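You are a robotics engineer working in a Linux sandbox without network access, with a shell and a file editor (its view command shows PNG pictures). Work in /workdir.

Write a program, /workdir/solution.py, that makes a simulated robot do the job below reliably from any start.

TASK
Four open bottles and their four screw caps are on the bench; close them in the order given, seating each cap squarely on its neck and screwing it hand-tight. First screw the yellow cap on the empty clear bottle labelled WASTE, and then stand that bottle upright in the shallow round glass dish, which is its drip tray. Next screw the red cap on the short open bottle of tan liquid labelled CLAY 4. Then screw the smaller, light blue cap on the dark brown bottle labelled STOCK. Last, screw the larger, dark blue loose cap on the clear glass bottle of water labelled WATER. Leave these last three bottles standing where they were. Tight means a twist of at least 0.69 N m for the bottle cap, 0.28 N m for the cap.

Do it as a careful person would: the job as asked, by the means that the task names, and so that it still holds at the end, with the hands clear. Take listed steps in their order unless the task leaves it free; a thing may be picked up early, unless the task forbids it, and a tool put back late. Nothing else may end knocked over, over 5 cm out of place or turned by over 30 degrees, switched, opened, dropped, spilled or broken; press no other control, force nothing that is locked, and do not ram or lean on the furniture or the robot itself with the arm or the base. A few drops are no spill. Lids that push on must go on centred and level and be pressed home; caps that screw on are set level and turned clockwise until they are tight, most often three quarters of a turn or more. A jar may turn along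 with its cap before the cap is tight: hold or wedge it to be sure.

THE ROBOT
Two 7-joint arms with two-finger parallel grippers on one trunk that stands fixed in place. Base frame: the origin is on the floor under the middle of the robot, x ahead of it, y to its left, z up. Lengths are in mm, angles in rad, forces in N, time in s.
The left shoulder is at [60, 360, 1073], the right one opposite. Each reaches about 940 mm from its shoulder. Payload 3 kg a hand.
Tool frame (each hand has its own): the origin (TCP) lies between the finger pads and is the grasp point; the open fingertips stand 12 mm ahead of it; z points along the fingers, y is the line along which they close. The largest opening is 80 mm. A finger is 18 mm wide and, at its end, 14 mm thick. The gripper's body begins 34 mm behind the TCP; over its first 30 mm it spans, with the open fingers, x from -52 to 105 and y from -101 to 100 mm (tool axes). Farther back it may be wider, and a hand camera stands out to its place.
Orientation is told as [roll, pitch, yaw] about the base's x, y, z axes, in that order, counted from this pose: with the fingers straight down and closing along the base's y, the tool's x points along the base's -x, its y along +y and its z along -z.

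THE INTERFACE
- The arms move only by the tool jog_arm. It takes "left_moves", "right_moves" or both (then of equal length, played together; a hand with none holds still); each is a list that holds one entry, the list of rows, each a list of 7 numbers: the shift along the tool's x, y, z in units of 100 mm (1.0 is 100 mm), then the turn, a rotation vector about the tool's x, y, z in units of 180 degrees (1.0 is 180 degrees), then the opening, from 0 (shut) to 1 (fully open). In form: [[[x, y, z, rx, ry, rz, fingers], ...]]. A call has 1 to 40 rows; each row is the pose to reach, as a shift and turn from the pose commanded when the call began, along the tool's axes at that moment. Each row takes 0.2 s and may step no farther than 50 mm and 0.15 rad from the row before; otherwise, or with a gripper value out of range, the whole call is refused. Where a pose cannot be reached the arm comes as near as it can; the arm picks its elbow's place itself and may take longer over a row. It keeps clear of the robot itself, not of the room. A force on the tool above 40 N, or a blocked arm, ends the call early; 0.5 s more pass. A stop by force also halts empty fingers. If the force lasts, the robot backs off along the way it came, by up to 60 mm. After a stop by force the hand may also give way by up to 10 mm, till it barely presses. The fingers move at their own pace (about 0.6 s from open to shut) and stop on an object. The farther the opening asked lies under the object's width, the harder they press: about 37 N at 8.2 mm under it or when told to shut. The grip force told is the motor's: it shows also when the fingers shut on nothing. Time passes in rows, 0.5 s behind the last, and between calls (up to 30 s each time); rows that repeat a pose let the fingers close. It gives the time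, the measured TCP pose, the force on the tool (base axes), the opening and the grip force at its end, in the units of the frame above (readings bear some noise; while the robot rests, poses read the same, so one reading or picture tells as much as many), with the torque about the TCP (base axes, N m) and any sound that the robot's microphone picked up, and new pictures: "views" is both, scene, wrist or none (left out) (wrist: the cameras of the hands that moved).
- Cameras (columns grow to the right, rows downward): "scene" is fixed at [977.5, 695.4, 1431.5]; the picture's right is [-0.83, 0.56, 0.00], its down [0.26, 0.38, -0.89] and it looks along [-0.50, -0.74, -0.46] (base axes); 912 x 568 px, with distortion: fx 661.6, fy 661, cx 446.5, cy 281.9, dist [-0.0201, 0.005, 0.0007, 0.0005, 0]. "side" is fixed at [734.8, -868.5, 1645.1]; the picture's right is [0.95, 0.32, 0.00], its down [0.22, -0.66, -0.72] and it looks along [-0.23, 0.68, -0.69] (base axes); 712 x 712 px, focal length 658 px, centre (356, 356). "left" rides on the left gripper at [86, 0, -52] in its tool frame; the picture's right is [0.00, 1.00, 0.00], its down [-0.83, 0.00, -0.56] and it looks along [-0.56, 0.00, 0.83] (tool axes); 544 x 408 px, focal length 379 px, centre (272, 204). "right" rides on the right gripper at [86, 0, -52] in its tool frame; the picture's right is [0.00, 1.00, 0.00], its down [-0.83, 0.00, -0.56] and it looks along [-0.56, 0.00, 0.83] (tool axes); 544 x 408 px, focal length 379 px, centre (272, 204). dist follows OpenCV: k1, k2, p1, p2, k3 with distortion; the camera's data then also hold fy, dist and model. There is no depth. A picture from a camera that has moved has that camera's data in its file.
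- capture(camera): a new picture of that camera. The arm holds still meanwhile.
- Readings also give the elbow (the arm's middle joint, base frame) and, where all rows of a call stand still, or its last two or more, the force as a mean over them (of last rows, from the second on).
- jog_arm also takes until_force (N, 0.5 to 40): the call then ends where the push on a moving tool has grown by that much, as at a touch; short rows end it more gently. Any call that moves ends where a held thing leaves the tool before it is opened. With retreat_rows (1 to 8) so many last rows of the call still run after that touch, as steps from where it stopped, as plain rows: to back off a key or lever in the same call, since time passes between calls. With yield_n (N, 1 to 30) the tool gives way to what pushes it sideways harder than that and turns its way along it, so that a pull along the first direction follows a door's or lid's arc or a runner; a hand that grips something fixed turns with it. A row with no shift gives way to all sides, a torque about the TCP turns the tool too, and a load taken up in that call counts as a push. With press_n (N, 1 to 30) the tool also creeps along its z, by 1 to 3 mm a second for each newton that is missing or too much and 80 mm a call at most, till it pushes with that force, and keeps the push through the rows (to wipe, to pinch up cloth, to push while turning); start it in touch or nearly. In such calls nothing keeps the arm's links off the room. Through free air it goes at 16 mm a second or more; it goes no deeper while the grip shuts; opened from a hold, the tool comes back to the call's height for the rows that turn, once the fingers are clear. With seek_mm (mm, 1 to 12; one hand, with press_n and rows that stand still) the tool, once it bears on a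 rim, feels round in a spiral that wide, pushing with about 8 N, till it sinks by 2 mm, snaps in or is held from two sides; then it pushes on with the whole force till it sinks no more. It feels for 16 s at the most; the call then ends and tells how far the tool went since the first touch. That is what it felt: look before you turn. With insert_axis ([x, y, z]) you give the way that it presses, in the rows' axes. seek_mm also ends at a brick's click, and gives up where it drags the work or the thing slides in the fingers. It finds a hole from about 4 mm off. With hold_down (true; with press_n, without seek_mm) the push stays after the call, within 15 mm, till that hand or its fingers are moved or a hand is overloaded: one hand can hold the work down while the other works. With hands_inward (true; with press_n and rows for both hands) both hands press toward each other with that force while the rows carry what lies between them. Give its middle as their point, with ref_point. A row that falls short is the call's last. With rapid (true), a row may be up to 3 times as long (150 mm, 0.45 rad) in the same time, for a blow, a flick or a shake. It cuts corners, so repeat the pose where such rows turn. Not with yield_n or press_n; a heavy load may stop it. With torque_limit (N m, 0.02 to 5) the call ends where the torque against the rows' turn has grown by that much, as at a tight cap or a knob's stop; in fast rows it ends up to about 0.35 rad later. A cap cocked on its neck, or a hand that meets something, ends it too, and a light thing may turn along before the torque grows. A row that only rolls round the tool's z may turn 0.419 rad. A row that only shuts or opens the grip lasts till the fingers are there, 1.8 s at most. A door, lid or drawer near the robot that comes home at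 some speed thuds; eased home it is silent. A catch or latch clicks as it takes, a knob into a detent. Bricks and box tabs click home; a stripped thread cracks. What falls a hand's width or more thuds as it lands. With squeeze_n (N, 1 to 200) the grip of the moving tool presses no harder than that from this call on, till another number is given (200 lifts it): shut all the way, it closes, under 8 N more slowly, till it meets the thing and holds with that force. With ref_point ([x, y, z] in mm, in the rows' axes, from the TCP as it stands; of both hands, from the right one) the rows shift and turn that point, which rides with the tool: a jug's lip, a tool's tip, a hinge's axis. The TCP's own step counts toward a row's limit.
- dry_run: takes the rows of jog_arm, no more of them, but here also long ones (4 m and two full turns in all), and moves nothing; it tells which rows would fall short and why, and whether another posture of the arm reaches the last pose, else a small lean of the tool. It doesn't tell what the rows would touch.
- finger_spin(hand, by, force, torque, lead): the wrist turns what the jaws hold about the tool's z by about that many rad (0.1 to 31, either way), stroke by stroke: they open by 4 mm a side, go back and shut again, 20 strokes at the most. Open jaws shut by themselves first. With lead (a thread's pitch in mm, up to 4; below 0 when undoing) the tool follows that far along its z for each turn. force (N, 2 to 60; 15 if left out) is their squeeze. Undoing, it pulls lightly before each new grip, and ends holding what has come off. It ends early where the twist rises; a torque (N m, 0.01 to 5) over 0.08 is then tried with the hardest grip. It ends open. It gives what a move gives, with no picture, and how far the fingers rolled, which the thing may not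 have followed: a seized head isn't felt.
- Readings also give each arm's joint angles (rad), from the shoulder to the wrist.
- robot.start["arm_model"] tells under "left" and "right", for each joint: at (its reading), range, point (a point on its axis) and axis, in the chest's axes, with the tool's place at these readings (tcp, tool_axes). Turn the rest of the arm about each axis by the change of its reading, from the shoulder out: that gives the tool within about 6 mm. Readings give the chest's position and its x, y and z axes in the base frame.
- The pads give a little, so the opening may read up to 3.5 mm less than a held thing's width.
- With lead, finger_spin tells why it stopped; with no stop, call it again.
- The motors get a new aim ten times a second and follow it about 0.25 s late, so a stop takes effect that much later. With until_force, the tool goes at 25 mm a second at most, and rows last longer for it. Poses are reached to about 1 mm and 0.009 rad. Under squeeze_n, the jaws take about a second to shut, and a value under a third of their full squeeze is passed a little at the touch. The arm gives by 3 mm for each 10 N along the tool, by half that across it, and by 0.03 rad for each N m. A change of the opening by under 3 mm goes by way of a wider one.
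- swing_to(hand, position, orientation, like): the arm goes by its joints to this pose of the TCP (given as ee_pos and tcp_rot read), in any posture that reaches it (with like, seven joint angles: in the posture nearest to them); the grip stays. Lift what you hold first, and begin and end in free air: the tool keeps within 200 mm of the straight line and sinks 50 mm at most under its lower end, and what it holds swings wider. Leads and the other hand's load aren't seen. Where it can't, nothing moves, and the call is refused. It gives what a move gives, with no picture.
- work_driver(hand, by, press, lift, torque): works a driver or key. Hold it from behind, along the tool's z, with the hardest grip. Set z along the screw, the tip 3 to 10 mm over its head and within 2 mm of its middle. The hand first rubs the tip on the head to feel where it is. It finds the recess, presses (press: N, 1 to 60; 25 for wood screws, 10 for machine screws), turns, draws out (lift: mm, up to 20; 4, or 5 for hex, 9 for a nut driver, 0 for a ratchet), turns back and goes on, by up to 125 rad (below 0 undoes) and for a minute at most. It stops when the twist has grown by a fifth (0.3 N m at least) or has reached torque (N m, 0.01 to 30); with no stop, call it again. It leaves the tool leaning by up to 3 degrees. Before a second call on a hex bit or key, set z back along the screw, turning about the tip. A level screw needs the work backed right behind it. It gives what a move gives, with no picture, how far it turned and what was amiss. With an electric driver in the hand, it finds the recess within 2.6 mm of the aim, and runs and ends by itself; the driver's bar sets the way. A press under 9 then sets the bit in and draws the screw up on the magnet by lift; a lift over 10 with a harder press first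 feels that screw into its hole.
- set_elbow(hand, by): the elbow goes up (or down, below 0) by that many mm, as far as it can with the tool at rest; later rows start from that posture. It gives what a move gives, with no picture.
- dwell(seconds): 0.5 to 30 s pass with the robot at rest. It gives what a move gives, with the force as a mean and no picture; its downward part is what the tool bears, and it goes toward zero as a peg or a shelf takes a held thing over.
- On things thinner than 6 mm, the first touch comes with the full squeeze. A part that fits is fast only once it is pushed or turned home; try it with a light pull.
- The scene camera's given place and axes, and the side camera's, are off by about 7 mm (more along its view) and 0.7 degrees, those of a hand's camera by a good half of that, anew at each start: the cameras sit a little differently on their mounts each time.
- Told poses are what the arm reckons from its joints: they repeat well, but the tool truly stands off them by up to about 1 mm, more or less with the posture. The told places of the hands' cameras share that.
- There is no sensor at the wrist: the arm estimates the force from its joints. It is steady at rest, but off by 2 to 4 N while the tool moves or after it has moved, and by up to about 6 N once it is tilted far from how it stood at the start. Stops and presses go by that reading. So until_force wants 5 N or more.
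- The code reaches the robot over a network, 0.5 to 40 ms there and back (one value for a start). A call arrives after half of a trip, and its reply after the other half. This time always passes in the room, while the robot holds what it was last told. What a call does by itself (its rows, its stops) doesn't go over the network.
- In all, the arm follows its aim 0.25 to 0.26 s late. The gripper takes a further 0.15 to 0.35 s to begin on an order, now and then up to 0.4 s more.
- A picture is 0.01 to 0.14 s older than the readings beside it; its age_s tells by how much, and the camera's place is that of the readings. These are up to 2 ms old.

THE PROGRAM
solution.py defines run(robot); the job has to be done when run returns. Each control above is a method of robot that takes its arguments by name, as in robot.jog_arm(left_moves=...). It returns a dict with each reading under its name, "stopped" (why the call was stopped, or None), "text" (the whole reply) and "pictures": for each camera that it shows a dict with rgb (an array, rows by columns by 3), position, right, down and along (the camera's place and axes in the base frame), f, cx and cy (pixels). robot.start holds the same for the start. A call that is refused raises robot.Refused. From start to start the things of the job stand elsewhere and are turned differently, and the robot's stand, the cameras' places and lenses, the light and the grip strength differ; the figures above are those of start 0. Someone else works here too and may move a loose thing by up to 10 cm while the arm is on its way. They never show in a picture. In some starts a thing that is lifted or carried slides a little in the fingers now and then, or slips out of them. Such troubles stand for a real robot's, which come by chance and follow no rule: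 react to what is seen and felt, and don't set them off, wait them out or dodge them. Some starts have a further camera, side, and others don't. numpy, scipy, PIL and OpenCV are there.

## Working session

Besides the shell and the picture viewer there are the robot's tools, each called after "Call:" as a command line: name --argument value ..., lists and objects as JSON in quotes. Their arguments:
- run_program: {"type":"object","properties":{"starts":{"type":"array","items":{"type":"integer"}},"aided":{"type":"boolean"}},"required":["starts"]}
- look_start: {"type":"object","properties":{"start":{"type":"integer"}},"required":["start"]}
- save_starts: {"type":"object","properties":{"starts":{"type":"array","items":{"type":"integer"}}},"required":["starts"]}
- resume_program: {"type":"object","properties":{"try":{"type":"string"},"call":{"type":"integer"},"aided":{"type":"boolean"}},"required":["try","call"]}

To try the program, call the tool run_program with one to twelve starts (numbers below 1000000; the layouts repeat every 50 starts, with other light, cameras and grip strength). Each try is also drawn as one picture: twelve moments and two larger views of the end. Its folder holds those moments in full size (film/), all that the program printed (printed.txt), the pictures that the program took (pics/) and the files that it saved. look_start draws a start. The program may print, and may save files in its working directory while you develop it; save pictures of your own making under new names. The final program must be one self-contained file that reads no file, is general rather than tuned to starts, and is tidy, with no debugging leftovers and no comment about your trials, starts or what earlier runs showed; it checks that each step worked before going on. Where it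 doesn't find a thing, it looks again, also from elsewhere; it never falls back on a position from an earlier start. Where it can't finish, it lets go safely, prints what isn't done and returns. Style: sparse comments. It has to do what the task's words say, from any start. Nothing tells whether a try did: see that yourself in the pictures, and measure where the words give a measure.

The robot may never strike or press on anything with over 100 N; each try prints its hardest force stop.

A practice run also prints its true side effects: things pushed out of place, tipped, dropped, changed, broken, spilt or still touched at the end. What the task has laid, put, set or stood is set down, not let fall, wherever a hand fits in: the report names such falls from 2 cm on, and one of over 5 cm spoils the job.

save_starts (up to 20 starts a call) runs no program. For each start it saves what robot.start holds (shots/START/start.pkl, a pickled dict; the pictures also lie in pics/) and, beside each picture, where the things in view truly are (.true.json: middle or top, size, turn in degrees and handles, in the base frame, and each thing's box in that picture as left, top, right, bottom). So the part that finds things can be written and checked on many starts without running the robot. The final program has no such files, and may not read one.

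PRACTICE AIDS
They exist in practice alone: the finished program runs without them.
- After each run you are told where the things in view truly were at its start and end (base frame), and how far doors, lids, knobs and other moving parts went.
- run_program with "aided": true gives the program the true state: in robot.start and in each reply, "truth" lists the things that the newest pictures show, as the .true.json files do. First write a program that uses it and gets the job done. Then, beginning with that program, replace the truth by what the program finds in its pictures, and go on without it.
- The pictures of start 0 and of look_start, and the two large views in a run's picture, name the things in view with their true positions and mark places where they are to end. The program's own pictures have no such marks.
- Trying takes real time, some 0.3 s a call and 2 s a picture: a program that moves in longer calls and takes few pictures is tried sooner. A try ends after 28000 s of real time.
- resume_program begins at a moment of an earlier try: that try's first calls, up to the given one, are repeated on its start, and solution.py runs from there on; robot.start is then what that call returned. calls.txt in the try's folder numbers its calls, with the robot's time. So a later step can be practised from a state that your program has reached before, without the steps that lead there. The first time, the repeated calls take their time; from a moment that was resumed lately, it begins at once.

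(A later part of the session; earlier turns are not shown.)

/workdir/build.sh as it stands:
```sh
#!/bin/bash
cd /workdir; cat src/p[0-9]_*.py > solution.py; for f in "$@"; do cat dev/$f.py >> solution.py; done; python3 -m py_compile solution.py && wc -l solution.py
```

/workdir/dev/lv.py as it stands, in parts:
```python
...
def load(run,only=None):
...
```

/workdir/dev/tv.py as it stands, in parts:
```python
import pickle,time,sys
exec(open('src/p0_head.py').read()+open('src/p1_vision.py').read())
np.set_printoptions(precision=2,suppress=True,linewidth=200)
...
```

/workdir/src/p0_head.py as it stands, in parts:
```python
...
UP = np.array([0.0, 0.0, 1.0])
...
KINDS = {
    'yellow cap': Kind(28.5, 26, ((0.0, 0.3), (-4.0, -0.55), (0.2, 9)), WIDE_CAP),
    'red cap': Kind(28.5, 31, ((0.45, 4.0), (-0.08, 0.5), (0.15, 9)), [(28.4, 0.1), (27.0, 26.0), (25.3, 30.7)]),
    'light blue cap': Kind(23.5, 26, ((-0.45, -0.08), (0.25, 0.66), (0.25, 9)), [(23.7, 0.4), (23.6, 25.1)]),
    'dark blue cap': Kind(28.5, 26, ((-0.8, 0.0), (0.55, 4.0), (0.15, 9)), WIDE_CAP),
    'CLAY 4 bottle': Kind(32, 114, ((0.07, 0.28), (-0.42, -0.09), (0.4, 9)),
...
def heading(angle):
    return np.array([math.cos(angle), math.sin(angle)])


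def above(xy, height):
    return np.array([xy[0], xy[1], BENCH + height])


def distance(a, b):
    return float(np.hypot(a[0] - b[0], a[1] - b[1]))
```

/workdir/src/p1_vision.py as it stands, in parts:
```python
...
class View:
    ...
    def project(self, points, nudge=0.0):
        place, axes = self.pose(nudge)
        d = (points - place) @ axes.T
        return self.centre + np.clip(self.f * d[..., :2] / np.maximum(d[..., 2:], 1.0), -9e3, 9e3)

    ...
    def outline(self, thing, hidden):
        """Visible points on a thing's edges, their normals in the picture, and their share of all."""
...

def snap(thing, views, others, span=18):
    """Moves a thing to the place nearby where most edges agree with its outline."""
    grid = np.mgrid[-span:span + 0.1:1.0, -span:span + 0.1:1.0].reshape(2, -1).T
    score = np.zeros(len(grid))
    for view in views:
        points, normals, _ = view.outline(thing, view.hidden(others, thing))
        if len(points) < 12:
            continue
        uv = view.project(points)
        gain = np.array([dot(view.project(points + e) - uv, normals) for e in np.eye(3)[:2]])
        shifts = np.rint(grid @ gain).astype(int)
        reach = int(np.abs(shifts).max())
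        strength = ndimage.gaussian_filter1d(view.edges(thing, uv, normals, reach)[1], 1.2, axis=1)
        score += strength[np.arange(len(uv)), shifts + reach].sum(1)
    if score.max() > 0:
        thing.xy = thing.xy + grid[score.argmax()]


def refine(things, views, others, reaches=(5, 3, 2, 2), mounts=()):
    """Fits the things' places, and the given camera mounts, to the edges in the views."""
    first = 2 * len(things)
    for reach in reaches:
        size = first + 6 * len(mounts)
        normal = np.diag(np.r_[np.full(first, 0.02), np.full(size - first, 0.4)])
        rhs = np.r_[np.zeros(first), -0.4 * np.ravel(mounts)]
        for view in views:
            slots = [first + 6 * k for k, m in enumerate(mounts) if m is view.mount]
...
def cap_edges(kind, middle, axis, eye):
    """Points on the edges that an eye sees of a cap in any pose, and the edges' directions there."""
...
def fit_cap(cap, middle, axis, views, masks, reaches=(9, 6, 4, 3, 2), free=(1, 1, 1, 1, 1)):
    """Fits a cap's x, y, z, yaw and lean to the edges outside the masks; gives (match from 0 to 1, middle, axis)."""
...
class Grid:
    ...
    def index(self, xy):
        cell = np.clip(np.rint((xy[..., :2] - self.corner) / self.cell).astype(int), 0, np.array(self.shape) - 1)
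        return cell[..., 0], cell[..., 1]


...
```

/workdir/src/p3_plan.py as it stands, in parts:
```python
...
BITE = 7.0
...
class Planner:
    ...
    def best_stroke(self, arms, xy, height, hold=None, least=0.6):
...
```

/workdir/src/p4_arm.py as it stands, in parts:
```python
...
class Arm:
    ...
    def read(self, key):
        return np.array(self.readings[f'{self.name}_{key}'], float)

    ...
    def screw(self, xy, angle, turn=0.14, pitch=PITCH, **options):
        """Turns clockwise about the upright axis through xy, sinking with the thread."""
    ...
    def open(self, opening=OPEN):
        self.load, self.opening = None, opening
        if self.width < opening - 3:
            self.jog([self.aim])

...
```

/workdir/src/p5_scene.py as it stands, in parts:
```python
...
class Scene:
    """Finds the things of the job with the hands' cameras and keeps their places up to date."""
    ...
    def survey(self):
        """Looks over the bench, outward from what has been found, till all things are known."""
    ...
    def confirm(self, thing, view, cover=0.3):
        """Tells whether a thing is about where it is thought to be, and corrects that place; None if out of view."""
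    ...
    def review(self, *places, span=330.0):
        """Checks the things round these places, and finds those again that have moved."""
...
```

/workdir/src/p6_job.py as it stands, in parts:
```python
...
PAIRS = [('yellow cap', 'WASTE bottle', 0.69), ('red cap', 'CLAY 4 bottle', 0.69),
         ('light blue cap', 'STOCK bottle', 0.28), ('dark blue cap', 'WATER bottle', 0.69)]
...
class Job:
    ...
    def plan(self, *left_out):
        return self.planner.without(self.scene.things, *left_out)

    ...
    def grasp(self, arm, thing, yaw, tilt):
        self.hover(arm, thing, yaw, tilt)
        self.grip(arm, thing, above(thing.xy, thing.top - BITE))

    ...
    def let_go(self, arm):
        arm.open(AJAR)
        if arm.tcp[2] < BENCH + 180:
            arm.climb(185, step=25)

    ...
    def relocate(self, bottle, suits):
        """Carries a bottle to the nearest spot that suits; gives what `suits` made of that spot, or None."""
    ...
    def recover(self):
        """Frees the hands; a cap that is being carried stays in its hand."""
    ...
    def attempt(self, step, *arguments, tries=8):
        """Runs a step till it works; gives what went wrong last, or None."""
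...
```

View /workdir/v/m.png

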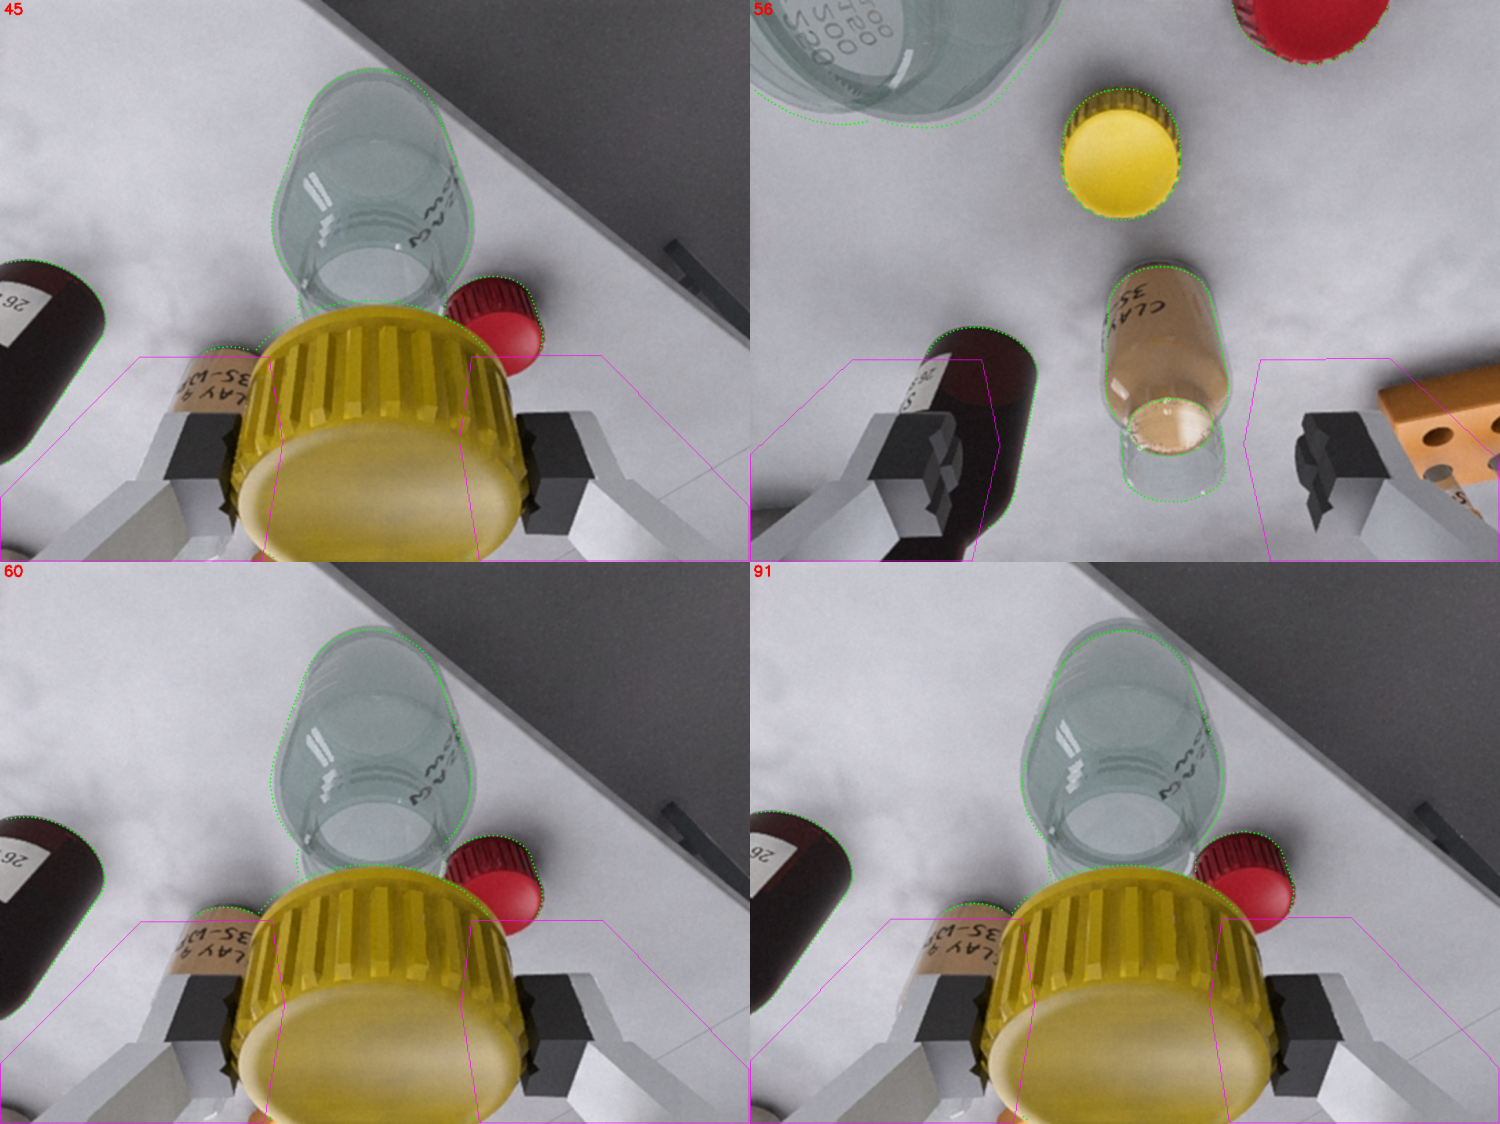

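```bash
cd /workdir && cat > dev/e17.py <<'E'
def run(robot):
    job = Job(robot)
    job.scene.survey()
    for name in ('CLAY 4 bottle', 'STOCK bottle', 'WATER bottle'):
        b = job.scene.named[name]
        s = job.plan(b).best_stroke(job.arms, b.xy, b.top - BITE, least=1.1)
        job.grasp(s.arm, b, s.first, s.tilt)
        s.arm.screw(b.xy, 1.0, 0.06, pitch=0.0)
        job.let_go(s.arm)
    job.recover()
E
./build.sh e17
```

```text
1929 solution.py
```

Call:
run_program --starts '[48]' --aided true

```text
start 48: the program crashed; ended at 102 s after 49 calls; force stops 0; side effects: none; picture: runs/039_start48/film.png
truly, at the start (base frame, mm): waste bottle middle [612.0, 19.0, 970.0], turned -106.0 degrees; petri dish middle [659.0, -285.0, 907.0], turned -93.0 degrees; sample bottle middle [704.0, 189.0, 957.0], turned 41.0 degrees; lab bottle middle [732.0, 69.0, 968.0], turned 23.0 degrees; water bottle middle [726.0, -86.0, 970.0], turned -111.0 degrees; bottle cap middle [630.0, 280.0, 915.0], turned -90.0 degrees; bottle cap middle [620.0, -180.0, 913.0], turned -90.0 degrees; cap middle [620.0, -60.0, 913.0], turned -90.0 degrees; bottle cap middle [700.0, 360.0, 913.0], turned -90.0 degrees; green capillary tube middle [884.0, -293.0, 1037.0]; gas manifold middle [871.0, -215.0, 994.0], turned -90.0 degrees; vial head middle [911.0, -247.0, 1000.0], turned -90.0 degrees; vial head middle [919.0, -183.0, 998.0], turned -90.0 degrees; vial head middle [897.0, -307.0, 995.0], turned -90.0 degrees; glass vial middle [909.0, -246.0, 958.0], turned -90.0 degrees; vial head middle [886.0, -368.0, 995.0], turned -90.0 degrees
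truly, at the end (base frame, mm): waste bottle middle [612.0, 19.0, 970.0], turned -106.0 degrees; petri dish middle [659.0, -285.0, 907.0], turned -93.0 degrees; sample bottle middle [705.0, 188.0, 957.0], turned -17.0 degrees; lab bottle middle [802.0, 118.0, 968.0], turned 23.0 degrees; water bottle middle [726.0, -86.0, 970.0], turned -111.0 degrees; cap middle [620.0, -60.0, 913.0], turned -90.0 degrees; bottle cap middle [630.0, 280.0, 915.0], turned -90.0 degrees; bottle cap middle [620.0, -180.0, 913.0], turned -90.0 degrees; vial head middle [919.0, -183.0, 998.0], turned -90.0 degrees; bottle cap middle [700.0, 360.0, 913.0], turned -90.0 degrees; glass vial middle [920.0, -184.0, 958.0], turned -90.0 degrees; tube cap middle [939.0, 320.0, 966.0], turned -90.0 degrees; sample tube middle [939.0, 320.0, 936.0], turned -90.0 degrees; gas manifold middle [871.0, -215.0, 994.0], turned -90.0 degrees; vial head middle [911.0, -247.0, 1000.0], turned -90.0 degrees; bottle cap middle [1092.0, 120.0, 995.0], turned -30.0 degrees
Traceback (most recent call last):
  File "solution.py", line 1926, in run
    job.grasp(s.arm, b, s.first, s.tilt)
    ~~~~~~~~~^^^^^^^^^^^^^^^^^^^^^^^^^^^
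  File "solution.py", line 1494, in grasp
    self.hover(arm, thing, yaw, tilt)
    ~~~~~~~~~~^^^^^^^^^^^^^^^^^^^^^^^
  File "solution.py", line 1490, in hover
    raise Trouble(f'the {thing.name} is no longer where it was')
<run_path>.Trouble: the STOCK bottle is no longer where it was
```

```bash
cd /workdir && cat > dev/e18.py <<'E'
def run(robot):
    job = Job(robot)
    job.scene.survey()
    named = job.scene.named
    first = {n: t.xy.copy() for n, t in named.items()}
    def shift():
        b = named['CLAY 4 bottle']
        job.scene.review(b.xy)
        job.relocate(b, lambda placed: distance(placed.xy, first[b.name]) > 85)
    print(job.attempt(shift))
    def visit(b):
        job.scene.review(b.xy)
        s = job.plan(b).best_stroke(job.arms, b.xy, b.top - BITE, least=0.2)
        job.grasp(s.arm, b, s.first, s.tilt)
        job.let_go(s.arm)
    for n in ('STOCK bottle', 'WATER bottle'):
        print(job.attempt(visit, named[n]))
        print(n, 'moved by others', distance(named[n].xy, first[n]))
        job.homes[named[n]] = first[n], job.arms[0]
        print(job.attempt(job.put_back, named[n]))
    job.recover()
E
./build.sh e18
```

```text
1940 solution.py
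```

Call:
run_program --starts '[48,49]' --aided true

```text
start 48: the program ran to its end; ended at 162 s after 85 calls; force stops 0; side effects: none; picture: runs/040_start48/film.png
truly, at the start (base frame, mm): waste bottle middle [612.0, 19.0, 970.0], turned -106.0 degrees; petri dish middle [659.0, -285.0, 907.0], turned -93.0 degrees; sample bottle middle [704.0, 189.0, 957.0], turned 41.0 degrees; lab bottle middle [732.0, 69.0, 968.0], turned 23.0 degrees; water bottle middle [726.0, -86.0, 970.0], turned -111.0 degrees; bottle cap middle [630.0, 280.0, 915.0], turned -90.0 degrees; bottle cap middle [620.0, -180.0, 913.0], turned -90.0 degrees; cap middle [620.0, -60.0, 913.0], turned -90.0 degrees; bottle cap middle [700.0, 360.0, 913.0], turned -90.0 degrees; green capillary tube middle [884.0, -293.0, 1037.0]; gas manifold middle [871.0, -215.0, 994.0], turned -90.0 degrees; vial head middle [911.0, -247.0, 1000.0], turned -90.0 degrees; vial head middle [919.0, -183.0, 998.0], turned -90.0 degrees; vial head middle [897.0, -307.0, 995.0], turned -90.0 degrees; glass vial middle [909.0, -246.0, 958.0], turned -90.0 degrees; vial head middle [886.0, -368.0, 995.0], turned -90.0 degrees
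truly, at the end (base frame, mm): waste bottle middle [612.0, 19.0, 970.0], turned -106.0 degrees; petri dish middle [659.0, -285.0, 907.0], turned -93.0 degrees; sample bottle middle [620.0, 170.0, 957.0], turned 37.0 degrees; lab bottle middle [732.0, 69.0, 968.0], turned 23.0 degrees; water bottle middle [726.0, -86.0, 970.0], turned -111.0 degrees
None
None
STOCK bottle moved by others 0.4249616152126632
None
None
WATER bottle moved by others 0.21419897641441638
None

start 49: the program ran to its end; ended at 203 s after 106 calls; force stops 0; side effects: none; picture: runs/040_start49/film.png
truly, at the start (base frame, mm): waste bottle middle [630.0, 111.0, 970.0], turned 180.0 degrees; petri dish middle [793.0, -535.0, 907.0], turned 2.0 degrees; sample bottle middle [725.0, 207.0, 957.0], turned 159.0 degrees; lab bottle middle [733.0, 72.0, 968.0], turned -129.0 degrees; water bottle middle [767.0, -72.0, 970.0], turned 176.0 degrees; bottle cap middle [620.0, -180.0, 913.0], turned -90.0 degrees; cap middle [620.0, -60.0, 913.0], turned -90.0 degrees; bottle cap middle [630.0, 280.0, 915.0], turned -90.0 degrees; bottle cap middle [700.0, 360.0, 913.0], turned -90.0 degrees; medium capillary tube middle [900.0, -230.0, 1072.0]; long capillary tube middle [873.0, -346.0, 1072.0]; green capillary tube middle [884.0, -293.0, 1037.0]; gas manifold middle [871.0, -215.0, 994.0], turned -90.0 degrees
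truly, at the end (base frame, mm): waste bottle middle [630.0, 111.0, 970.0], turned 180.0 degrees; petri dish middle [793.0, -535.0, 907.0], turned 2.0 degrees; sample bottle middle [800.0, 150.0, 957.0], turned 149.0 degrees; lab bottle middle [733.0, 72.0, 968.0], turned -129.0 degrees; water bottle middle [767.0, -72.0, 970.0], turned 176.0 degrees
truly, parts that move: centrifuge mains switch turns from -12 (shut) to 12 (open) degrees: -12 at the start, -12 to -12 on the way, -12 at the end; centrifuge lid turns from 0 (shut) to 100 (open) degrees: -0 at the start, -0 to -0 on the way, -0 at the end
Trying again: the CLAY 4 bottle does not stand where it was set down.
None
None
STOCK bottle moved by others 0.29537734692954104
None
None
WATER bottle moved by others 0.6078091368739603
None
```

```bash
cd /workdir && ./build.sh && ls runs/*/views.pkl | wc -l && nproc && cat > dev/hv.py <<'E'
import sys; sys.argv_=sys.argv; 
src=open('dev/lv.py').read().split("if __name__")[0]; exec(src)
from multiprocessing import Pool
PAIR={c:b for c,b,_ in PAIRS}
if len(sys.argv)>1: exec(open(sys.argv[1]).read())
def one(run):
    try: D=pickle.load(open(f'runs/{run}/views.pkl','rb'))
    except Exception: return []
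    ns=[d['n'] for d in D['views'] if d['load'] in PAIR]
    if not ns: return []
    V,_=load(run,ns); out=[]
    for n,v in V.items():
        b=v.T[PAIR[v.d['load']]]
        if distance(b.xy,v.d['tcp'])>15: continue
        sc=Scene([]); sc.things=list(v.T.values()); xy0=b.xy.copy(); res=[]
        for d in [(0,0)]+[3.5*heading(a) for a in np.arange(6)*1.047]:
            b.xy=xy0+d
            ok=sc.confirm(b,v); res.append(b.xy.copy() if ok else [np.nan]*2)
        res=np.array(res)
        if np.isnan(res).all(): continue
        med=np.nanmedian(res,0)
        out.append((run,n,b.name,np.nanmax(np.linalg.norm(res-med,axis=1)),int(np.isnan(res[:,0]).sum()),med,xy0,v.told_axes))
    return out
runs=[p.split('/')[1] for p in sorted(glob.glob('runs/0[23][3-8]*/views.pkl')+glob.glob('runs/032*/views.pkl'))]
with Pool(4) as P: R=sum(P.map(one,runs),[])
pickle.dump(R,open('/tmp/hv_%s.pkl'%(sys.argv[1].split('/')[-1] if len(sys.argv)>1 else 'base'),'wb'))
for name in PAIR.values():
    r=[x for x in R if x[2]==name]; s=np.array([x[3] for x in r])
    print(name,len(r),'spread>1:',(s>1).sum(),'>2:',(s>2).sum(),'fails',sum(x[4] for x in r),'median far from prior >2.5:',sum(distance(x[5],x[6])>2.5 for x in r))
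print([(x[0],x[1],x[2][:5],round(x[3],1)) for x in R if x[3]>2][:30])
E
time OMP_NUM_THREADS=1 python3 dev/hv.py
```

```text
1919 solution.py
212
2
WASTE bottle 76 spread>1: 10 >2: 10 fails 0 median far from prior >2.5: 1
CLAY 4 bottle 75 spread>1: 0 >2: 0 fails 0 median far from prior >2.5: 5
STOCK bottle 74 spread>1: 0 >2: 0 fails 0 median far from prior >2.5: 1
WATER bottle 71 spread>1: 2 >2: 0 fails 0 median far from prior >2.5: 11
[('025_start200', 47, 'WASTE', np.float64(5.6)), ('025_start226', 48, 'WASTE', np.float64(2.6)), ('028_start310', 70, 'WASTE', np.float64(5.6)), ('028_start370', 47, 'WASTE', np.float64(2.6)), ('028_start373', 47, 'WASTE', np.float64(5.6)), ('032_start528', 54, 'WASTE', np.float64(2.7)), ('038_start43', 45, 'WASTE', np.float64(6.0)), ('038_start43', 60, 'WASTE', np.float64(6.0)), ('038_start43', 91, 'WASTE', np.float64(6.1)), ('038_start43', 216, 'WASTE', np.float64(6.0))]
real	0m26.874s
user	0m50.221s
sys	0m0.984s
```

```bash
cd /workdir && for c in 0.09 0.15 0.3; do cat > /tmp/c$c.py <<E
import inspect
_s=open('src/p1_vision.py').read(); _s=_s[_s.index('def snap'):_s.index('def refine')]
exec(_s.replace('normals, reach)[1]','normals, reach, $c)[1]'))
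E
echo c=$c; OMP_NUM_THREADS=1 python3 dev/hv.py /tmp/c$c.py; done; python3 - <<'E'
import pickle,numpy as np
B=pickle.load(open('/tmp/hv_base.pkl','rb'))
for c in ('0.09','0.15','0.3'):
    R=pickle.load(open(f'/tmp/hv_c{c}.py.pkl','rb'))
    print(c,len(B),len(R),[(a[0],a[1],a[2][:5],round(float(np.linalg.norm(a[5]-b[5])),1)) for a,b in zip(B,R) if np.linalg.norm(a[5]-b[5])>0.7])
E
```

```text
c=0.09
WASTE bottle 76 spread>1: 4 >2: 4 fails 0 median far from prior >2.5: 1
CLAY 4 bottle 75 spread>1: 0 >2: 0 fails 0 median far from prior >2.5: 5
STOCK bottle 74 spread>1: 0 >2: 0 fails 0 median far from prior >2.5: 1
WATER bottle 71 spread>1: 2 >2: 0 fails 0 median far from prior >2.5: 11
[('038_start43', 45, 'WASTE', np.float64(6.0)), ('038_start43', 60, 'WASTE', np.float64(5.8)), ('038_start43', 91, 'WASTE', np.float64(6.1)), ('038_start43', 137, 'WASTE', np.float64(6.1))]
c=0.15
WASTE bottle 76 spread>1: 2 >2: 2 fails 0 median far from prior >2.5: 3
CLAY 4 bottle 75 spread>1: 0 >2: 0 fails 0 median far from prior >2.5: 5
STOCK bottle 74 spread>1: 0 >2: 0 fails 0 median far from prior >2.5: 1
WATER bottle 71 spread>1: 2 >2: 0 fails 0 median far from prior >2.5: 11
[('038_start43', 91, 'WASTE', np.float64(5.9)), ('038_start43', 137, 'WASTE', np.float64(6.2))]
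c=0.3
WASTE bottle 76 spread>1: 2 >2: 2 fails 0 median far from prior >2.5: 3
CLAY 4 bottle 75 spread>1: 0 >2: 0 fails 0 median far from prior >2.5: 5
STOCK bottle 74 spread>1: 0 >2: 0 fails 0 median far from prior >2.5: 1
WATER bottle 71 spread>1: 2 >2: 0 fails 0 median far from prior >2.5: 11
[('038_start43', 91, 'WASTE', np.float64(5.8)), ('038_start43', 137, 'WASTE', np.float64(6.2))]
0.09 296 296 []
0.15 296 296 [('038_start43', 91, 'WASTE', 6.0), ('038_start43', 137, 'WASTE', 6.2)]
0.3 296 296 [('038_start43', 91, 'WASTE', 6.1), ('038_start43', 137, 'WASTE', 6.2)]
```

```bash
cd /workdir && cat > dev/hv2.py <<'E'
src=open('dev/lv.py').read().split("if __name__")[0]; exec(src)
from multiprocessing import Pool
_s=open('src/p1_vision.py').read(); _s=_s[_s.index('def snap'):_s.index('def refine')]
C=[0.045]
exec(_s.replace('normals, reach)[1]','normals, reach, C[0])[1]'))
def one(run):
    try: V,_=load(run)
    except Exception: return []
    out=[]; rng=np.random.default_rng(0)
    for n,v in list(V.items())[16:]:
        sc=Scene([]); sc.things=list(v.T.values())
        for b in sc.things:
            if b.name==v.d['load'] or v.outline(b,v.blocked)[2]<0.4: continue
            xy0=b.xy.copy(); d=rng.normal(0,1.5,2); res=[]
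            for c in (0.045,0.15):
                C[0]=c; b.xy=xy0+d
                res.append((sc.confirm(b,v),b.xy-xy0))
            b.xy=xy0; out.append((run,n,b.name,res))
    return out
runs=[p.split('/')[1] for p in sorted(glob.glob('runs/03[248]*/views.pkl')+glob.glob('runs/028*/views.pkl'))]
with Pool(2) as P: R=sum(P.map(one,runs),[])
for name in KINDS:
    r=[x[3] for x in R if x[2]==name]
    print(f'{name:15}',len(r),*[f"| false {sum(x[k][0] is False for x in r)} >3mm {sum(bool(x[k][0]) and np.linalg.norm(x[k][1])>3 for x in r)} >5mm {sum(bool(x[k][0]) and np.linalg.norm(x[k][1])>5 for x in r)}" for k in (0,1)])
E
time OMP_NUM_THREADS=1 python3 dev/hv2.py
```

```text
yellow cap      71 | false 0 >3mm 5 >5mm 1 | false 0 >3mm 5 >5mm 1
red cap         318 | false 0 >3mm 9 >5mm 1 | false 0 >3mm 9 >5mm 1
light blue cap  550 | false 109 >3mm 6 >5mm 2 | false 109 >3mm 6 >5mm 2
dark blue cap   602 | false 0 >3mm 7 >5mm 3 | false 1 >3mm 6 >5mm 2
CLAY 4 bottle   784 | false 0 >3mm 16 >5mm 10 | false 0 >3mm 16 >5mm 10
STOCK bottle    820 | false 3 >3mm 6 >5mm 1 | false 3 >3mm 6 >5mm 1
WASTE bottle    457 | false 0 >3mm 27 >5mm 10 | false 0 >3mm 26 >5mm 11
WATER bottle    734 | false 1 >3mm 72 >5mm 6 | false 1 >3mm 68 >5mm 4
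dish            343 | false 2 >3mm 1 >5mm 0 | false 2 >3mm 1 >5mm 0
real	2m2.922s
user	3m47.423s
sys	0m3.634s
```

```bash
cd /workdir && cat > dev/gc.py <<'E'
src=open('dev/lv.py').read().split("if __name__")[0]; exec(src)
from multiprocessing import Pool
PAIR={c:b for c,b,_ in PAIRS}
def one(run):
    try: D=pickle.load(open(f'runs/{run}/views.pkl','rb'))
    except Exception: return []
    ns=[d['n'] for d in D['views'] if d['load'] in PAIR]
    if not ns: return []
    V,_=load(run,ns); out=[]
    for n,v in V.items():
        cap=v.T[v.d['load']]
        if distance(v.T[PAIR[cap.name]].xy,v.d['tcp'])>15: continue
        middle=above(cap.xy,cap.top-cap.kind.height/2)
        fits=[fit_cap(cap,middle-s*UP,UP,[v],[0*v.blocked]) for s in range(0,16,3)]
        m,mid,ax=max(fits,key=lambda f:f[0])
        out.append((run,n,cap.name,m,math.acos(ax[2]),mid-middle,[(round(float(f[0]),2),round(math.acos(f[2][2]),2),(f[1]-middle).round(1).tolist()) for f in fits]))
    return out
runs=[p.split('/')[1] for p in sorted(glob.glob('runs/02[3578]*/views.pkl')+glob.glob('runs/03[248]*/views.pkl'))]
with Pool(2) as P: R=sum(P.map(one,runs),[])
for c in PAIR:
    r=[x for x in R if x[2]==c]
    print(c,len(r),'match',np.percentile([x[3] for x in r],[0,5,50,100]),'lean',np.percentile([x[4] for x in r],[50,90,97,100]).round(3).tolist())
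for x in R:
    if x[4]>0.08 or x[3]<0.25: print(x[:3],round(x[3],2),round(x[4],3),x[5],x[6][:3])
E
OMP_NUM_THREADS=1 python3 dev/gc.py
```

```text
yellow cap 71 match [0.18 0.36 0.53 0.67] lean [0.009, 0.018, 0.027, 0.109]
red cap 66 match [0.41 0.46 0.56 0.72] lean [0.008, 0.02, 0.029, 0.034]
light blue cap 66 match [0.24 0.37 0.49 0.76] lean [0.015, 0.046, 0.064, 0.083]
dark blue cap 62 match [0.26 0.31 0.43 0.72] lean [0.018, 0.054, 0.066, 0.074]
('023_start212', 213, 'light blue cap') 0.39 0.083 [-0.47  0.39  1.35] [(0.37, 0.03, [-0.4, 0.5, 1.2]), (0.39, 0.08, [-0.5, 0.4, 1.4]), (0.18, 0.17, [-0.1, 0.7, -4.4])]
('025_start228', 219, 'light blue cap') 0.24 0.051 [-1.61 -0.38  1.2 ] [(0.24, 0.05, [-1.6, -0.4, 1.2]), (0.15, 0.03, [-1.7, -0.4, -2.5]), (0.11, 0.12, [-0.4, 0.1, -3.7])]
('038_start43', 45, 'yellow cap') 0.18 0.109 [ 0.46  0.63 -1.65] [(0.16, 0.03, [0.1, 0.7, 0.6]), (0.18, 0.11, [0.5, 0.6, -1.6]), (0.1, 0.11, [0.8, 0.5, -5.3])]
```

```bash
cd /workdir && cat > dev/gc2.py <<'E'
src=open('dev/lv.py').read().split("if __name__")[0]; exec(src)
PAIR={c:b for c,b,_ in PAIRS}
V,D=load('038_start43'); ims=[]
for n,v in V.items():
    if v.d['load'] not in PAIR: continue
    cap=v.T[v.d['load']]
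    middle=above(cap.xy,cap.top-cap.kind.height/2)
    fits=[fit_cap(cap,middle-s*UP,UP,[v],[0*v.blocked]) for s in range(-3,16,3)]
    print(n,cap.name,v.d['arm'],[(round(float(f[0]),2),round(math.acos(f[2][2]),2),(f[1]-middle).round(1).tolist()) for f in fits[:3]])
    if n in (45,60):
        im=cv2.resize(v.bgr,None,fx=2,fy=2)
        for (mid,ax),col in (((middle,UP),(0,0,255)),(max(fits[1:],key=lambda f:f[0])[1:],(255,0,0))):
            for u in v.project(cap_edges(cap.kind,mid,ax,v.eye)[0]): cv2.circle(im,tuple(int(x) for x in u*2+.5),2,col,-1)
        ims.append(im[380:])
cv2.imwrite('v/m.png',np.vstack(ims))
E
python3 dev/gc2.py; for r in runs/03[248]_*/log.txt; do tail -1 $r | sed 's/.*mounts//; s/array//g; s/  */ /g'; done
```

```text
45 yellow cap left [(0.23, 0.05, [-0.7, 0.3, 2.6]), (0.16, 0.03, [0.1, 0.7, 0.6]), (0.18, 0.11, [0.5, 0.6, -1.6])]
60 yellow cap left [(0.25, 0.04, [-0.7, 0.3, 1.9]), (0.34, 0.02, [-0.0, 1.0, -0.0]), (0.17, 0.09, [0.4, 0.2, -1.3])]
91 yellow cap left [(0.35, 0.01, [-1.0, 0.1, 1.5]), (0.4, 0.01, [-1.0, 0.2, 1.3]), (0.17, 0.01, [0.9, 1.1, -1.7])]
137 yellow cap left [(0.12, 0.01, [-0.4, -0.3, 2.5]), (0.44, 0.0, [-0.3, 0.1, 0.0]), (0.29, 0.01, [-0.1, 0.3, -0.5])]
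216 yellow cap left [(0.35, 0.02, [-0.5, 0.6, 2.0]), (0.39, 0.02, [-0.4, 0.9, 1.5]), (0.13, 0.1, [0.3, 0.2, -1.0])]
311 red cap left [(0.49, 0.01, [0.5, 1.6, 1.0]), (0.53, 0.0, [1.0, 1.8, 0.5]), (0.11, 0.06, [2.1, 1.3, -2.5])]
442 light blue cap left [(0.19, 0.05, [-1.5, 0.5, 1.9]), (0.54, 0.01, [-4.0, 0.7, 0.9]), (0.34, 0.08, [-2.5, 0.5, -0.9])]
473 light blue cap left [(0.14, 0.04, [-0.1, 0.3, 2.1]), (0.55, 0.01, [0.1, 0.1, 0.2]), (0.33, 0.05, [0.3, 0.1, -1.0])]
519 light blue cap left [(0.16, 0.03, [1.5, 0.6, 1.9]), (0.55, 0.01, [0.5, 0.2, -0.4]), (0.32, 0.04, [0.9, 0.3, -1.1])]
687 dark blue cap right [(0.33, 0.03, [1.9, -0.2, 3.4]), (0.4, 0.03, [0.9, 0.0, 2.1]), (0.19, 0.1, [-0.7, 0.2, -0.3])]
 [([ 0.84, 1.95, 2.73, -0.19, 0.2 , 1.92]), ([-2.58, -2.89, -2.76, -3.15, -1.48, -1.5 ])]
 [([-0.22, -0.9 , 9.18, -1.66, 1.14, 1.11]), ([ 2.45, -5.7 , 1.98, 2.4 , 0.74, -0.71])]
 [([-1.85, -0.41, -3.16, 0.13, -1.75, -0.3 ]), ([ 1.21, -4.31, 1.24, 1.5 , -0.25, -0.34])]
 [([-2.51, 0.64, -2.79, -2.24, -4.21, -0.69]), ([ 0.37, 0.73, 2.89, -2.7 , 2.36, 3.12])]
 [([ 2.28, -0.56, 0.24, 0.98, 1.83, -1.92]), ([-1.39, 5.55, -4.51, -0.61, 1.5 , -2.45])]
 [([ 2.31, 1.84, -5.78, 2.19, 2.36, -2.15]), ([ 0.1 , -1.22, 5.26, -0.17, -3.86, -3.43])]
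 [([-2.07, 0.11, 4.68, -2.66, -0.52, 0.33]), ([-3.13, 1.83, 1.51, 0.32, -1.27, -1.73])]
 [([ 0.74, -2.08, 2.3 , -0.32, 3.98, -0.83]), ([ 4.93, 5.27, 2.12, -3.08, -0.71, 3.08])]
 [([-1.2 , -2.07, -2.24, -4.02, 0.9 , 1.78]), ([-0.5 , 3.14, 4.21, -0.88, -0.19, -1.16])]
 [([-2.09, 1.15, -1.85, 3.04, -0.7 , 1.4 ]), ([ 6.25, 2.3 , 1.44, -5.19, 5.58, -0.82])]
 [([-3.83, 5.05, -2.8 , 5.1 , 3.65, -3.17]), ([-5.66, 2.59, -7.42, 0.33, -0.66, 0.65])]
 [([ 3.51, -3.43, -0.66, -0.3 , -0.91, -0.28]), ([ 2.73, -2.83, 11.03, -4.98, 3. , 2.32])]
 [([ 3.8 , 1.22, -1.34, 1.22, -0.41, -2.19]), ([-0.64, -1.87, 0.45, -4.56, 1.29, 2.65])]
 [([-0.72, -0.44, 0.69, -1.82, -0.12, 2.74]), ([-0.05, -0.9 , 1.37, 0.1 , -2.38, 3.06])]
 [([-2.88, 2.05, -1.56, 0.38, -0.15, -1.99]), ([ 1.76, -0.9 , -6.39, -2.16, -0.15, 2.47])]
 [([ 0.55, 4.6 , -9.82, -1.84, 1.16, -0.87]), ([-1.43, -2.29, 2.74, -2.38, 3.18, 2.75])]
 [([2.83, 0.29, 2.96, 1.28, 2.01, 2.29]), ([ 2.67, 0.48, -1.83, 1.9 , -4.36, 1.73])]
```

View /workdir/v/m.png

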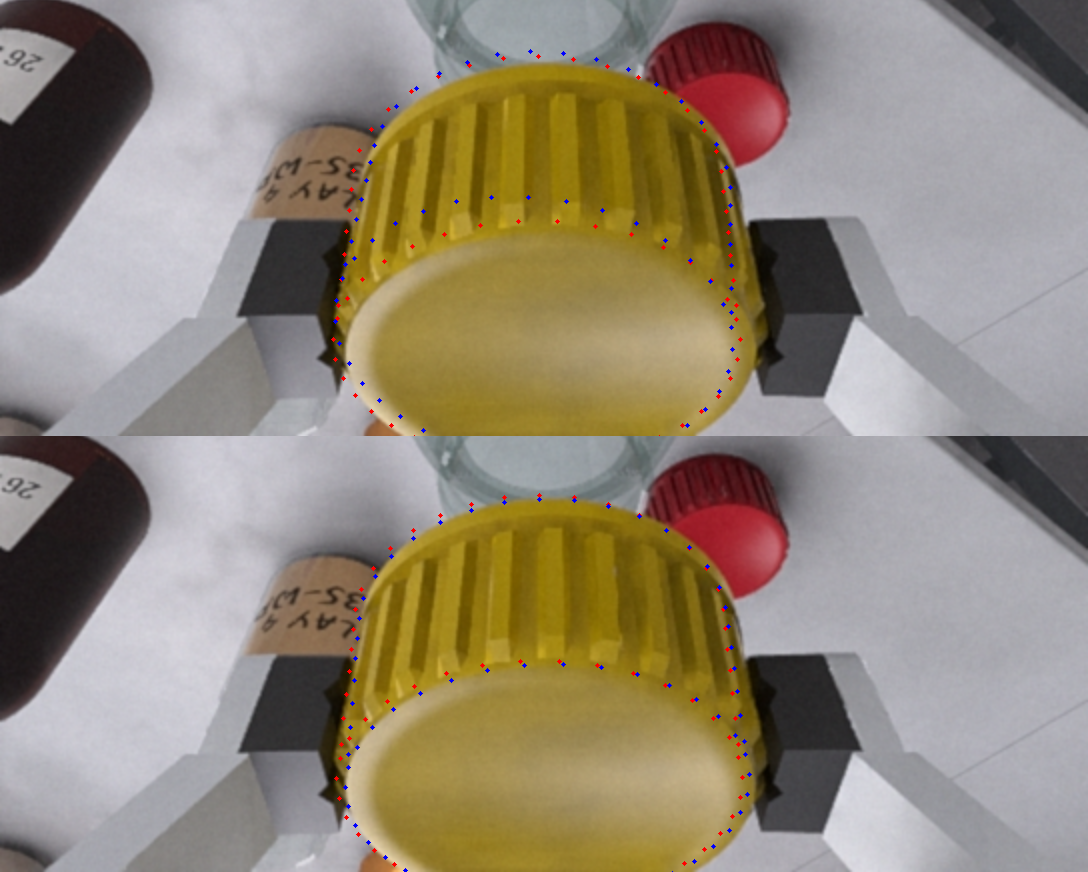

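```bash
cd /workdir; ls; wc -l src/* solution.py; md5sum solution.py dev/final_candidate_2.py
```

```text
__pycache__
build.sh
dev
lg.sh
mont.py
pics
runs
shots
solution.py
src
start0
summ.py
v
    63 src/p0_head.py
   483 src/p1_vision.py
    84 src/p2_kin.py
   342 src/p3_plan.py
   244 src/p4_arm.py
   217 src/p5_scene.py
   486 src/p6_job.py
  1919 solution.py
  3838 total
72617f96afcf7871bf6a7b0dd2551f99  solution.py
72617f96afcf7871bf6a7b0dd2551f99  dev/final_candidate_2.py
```

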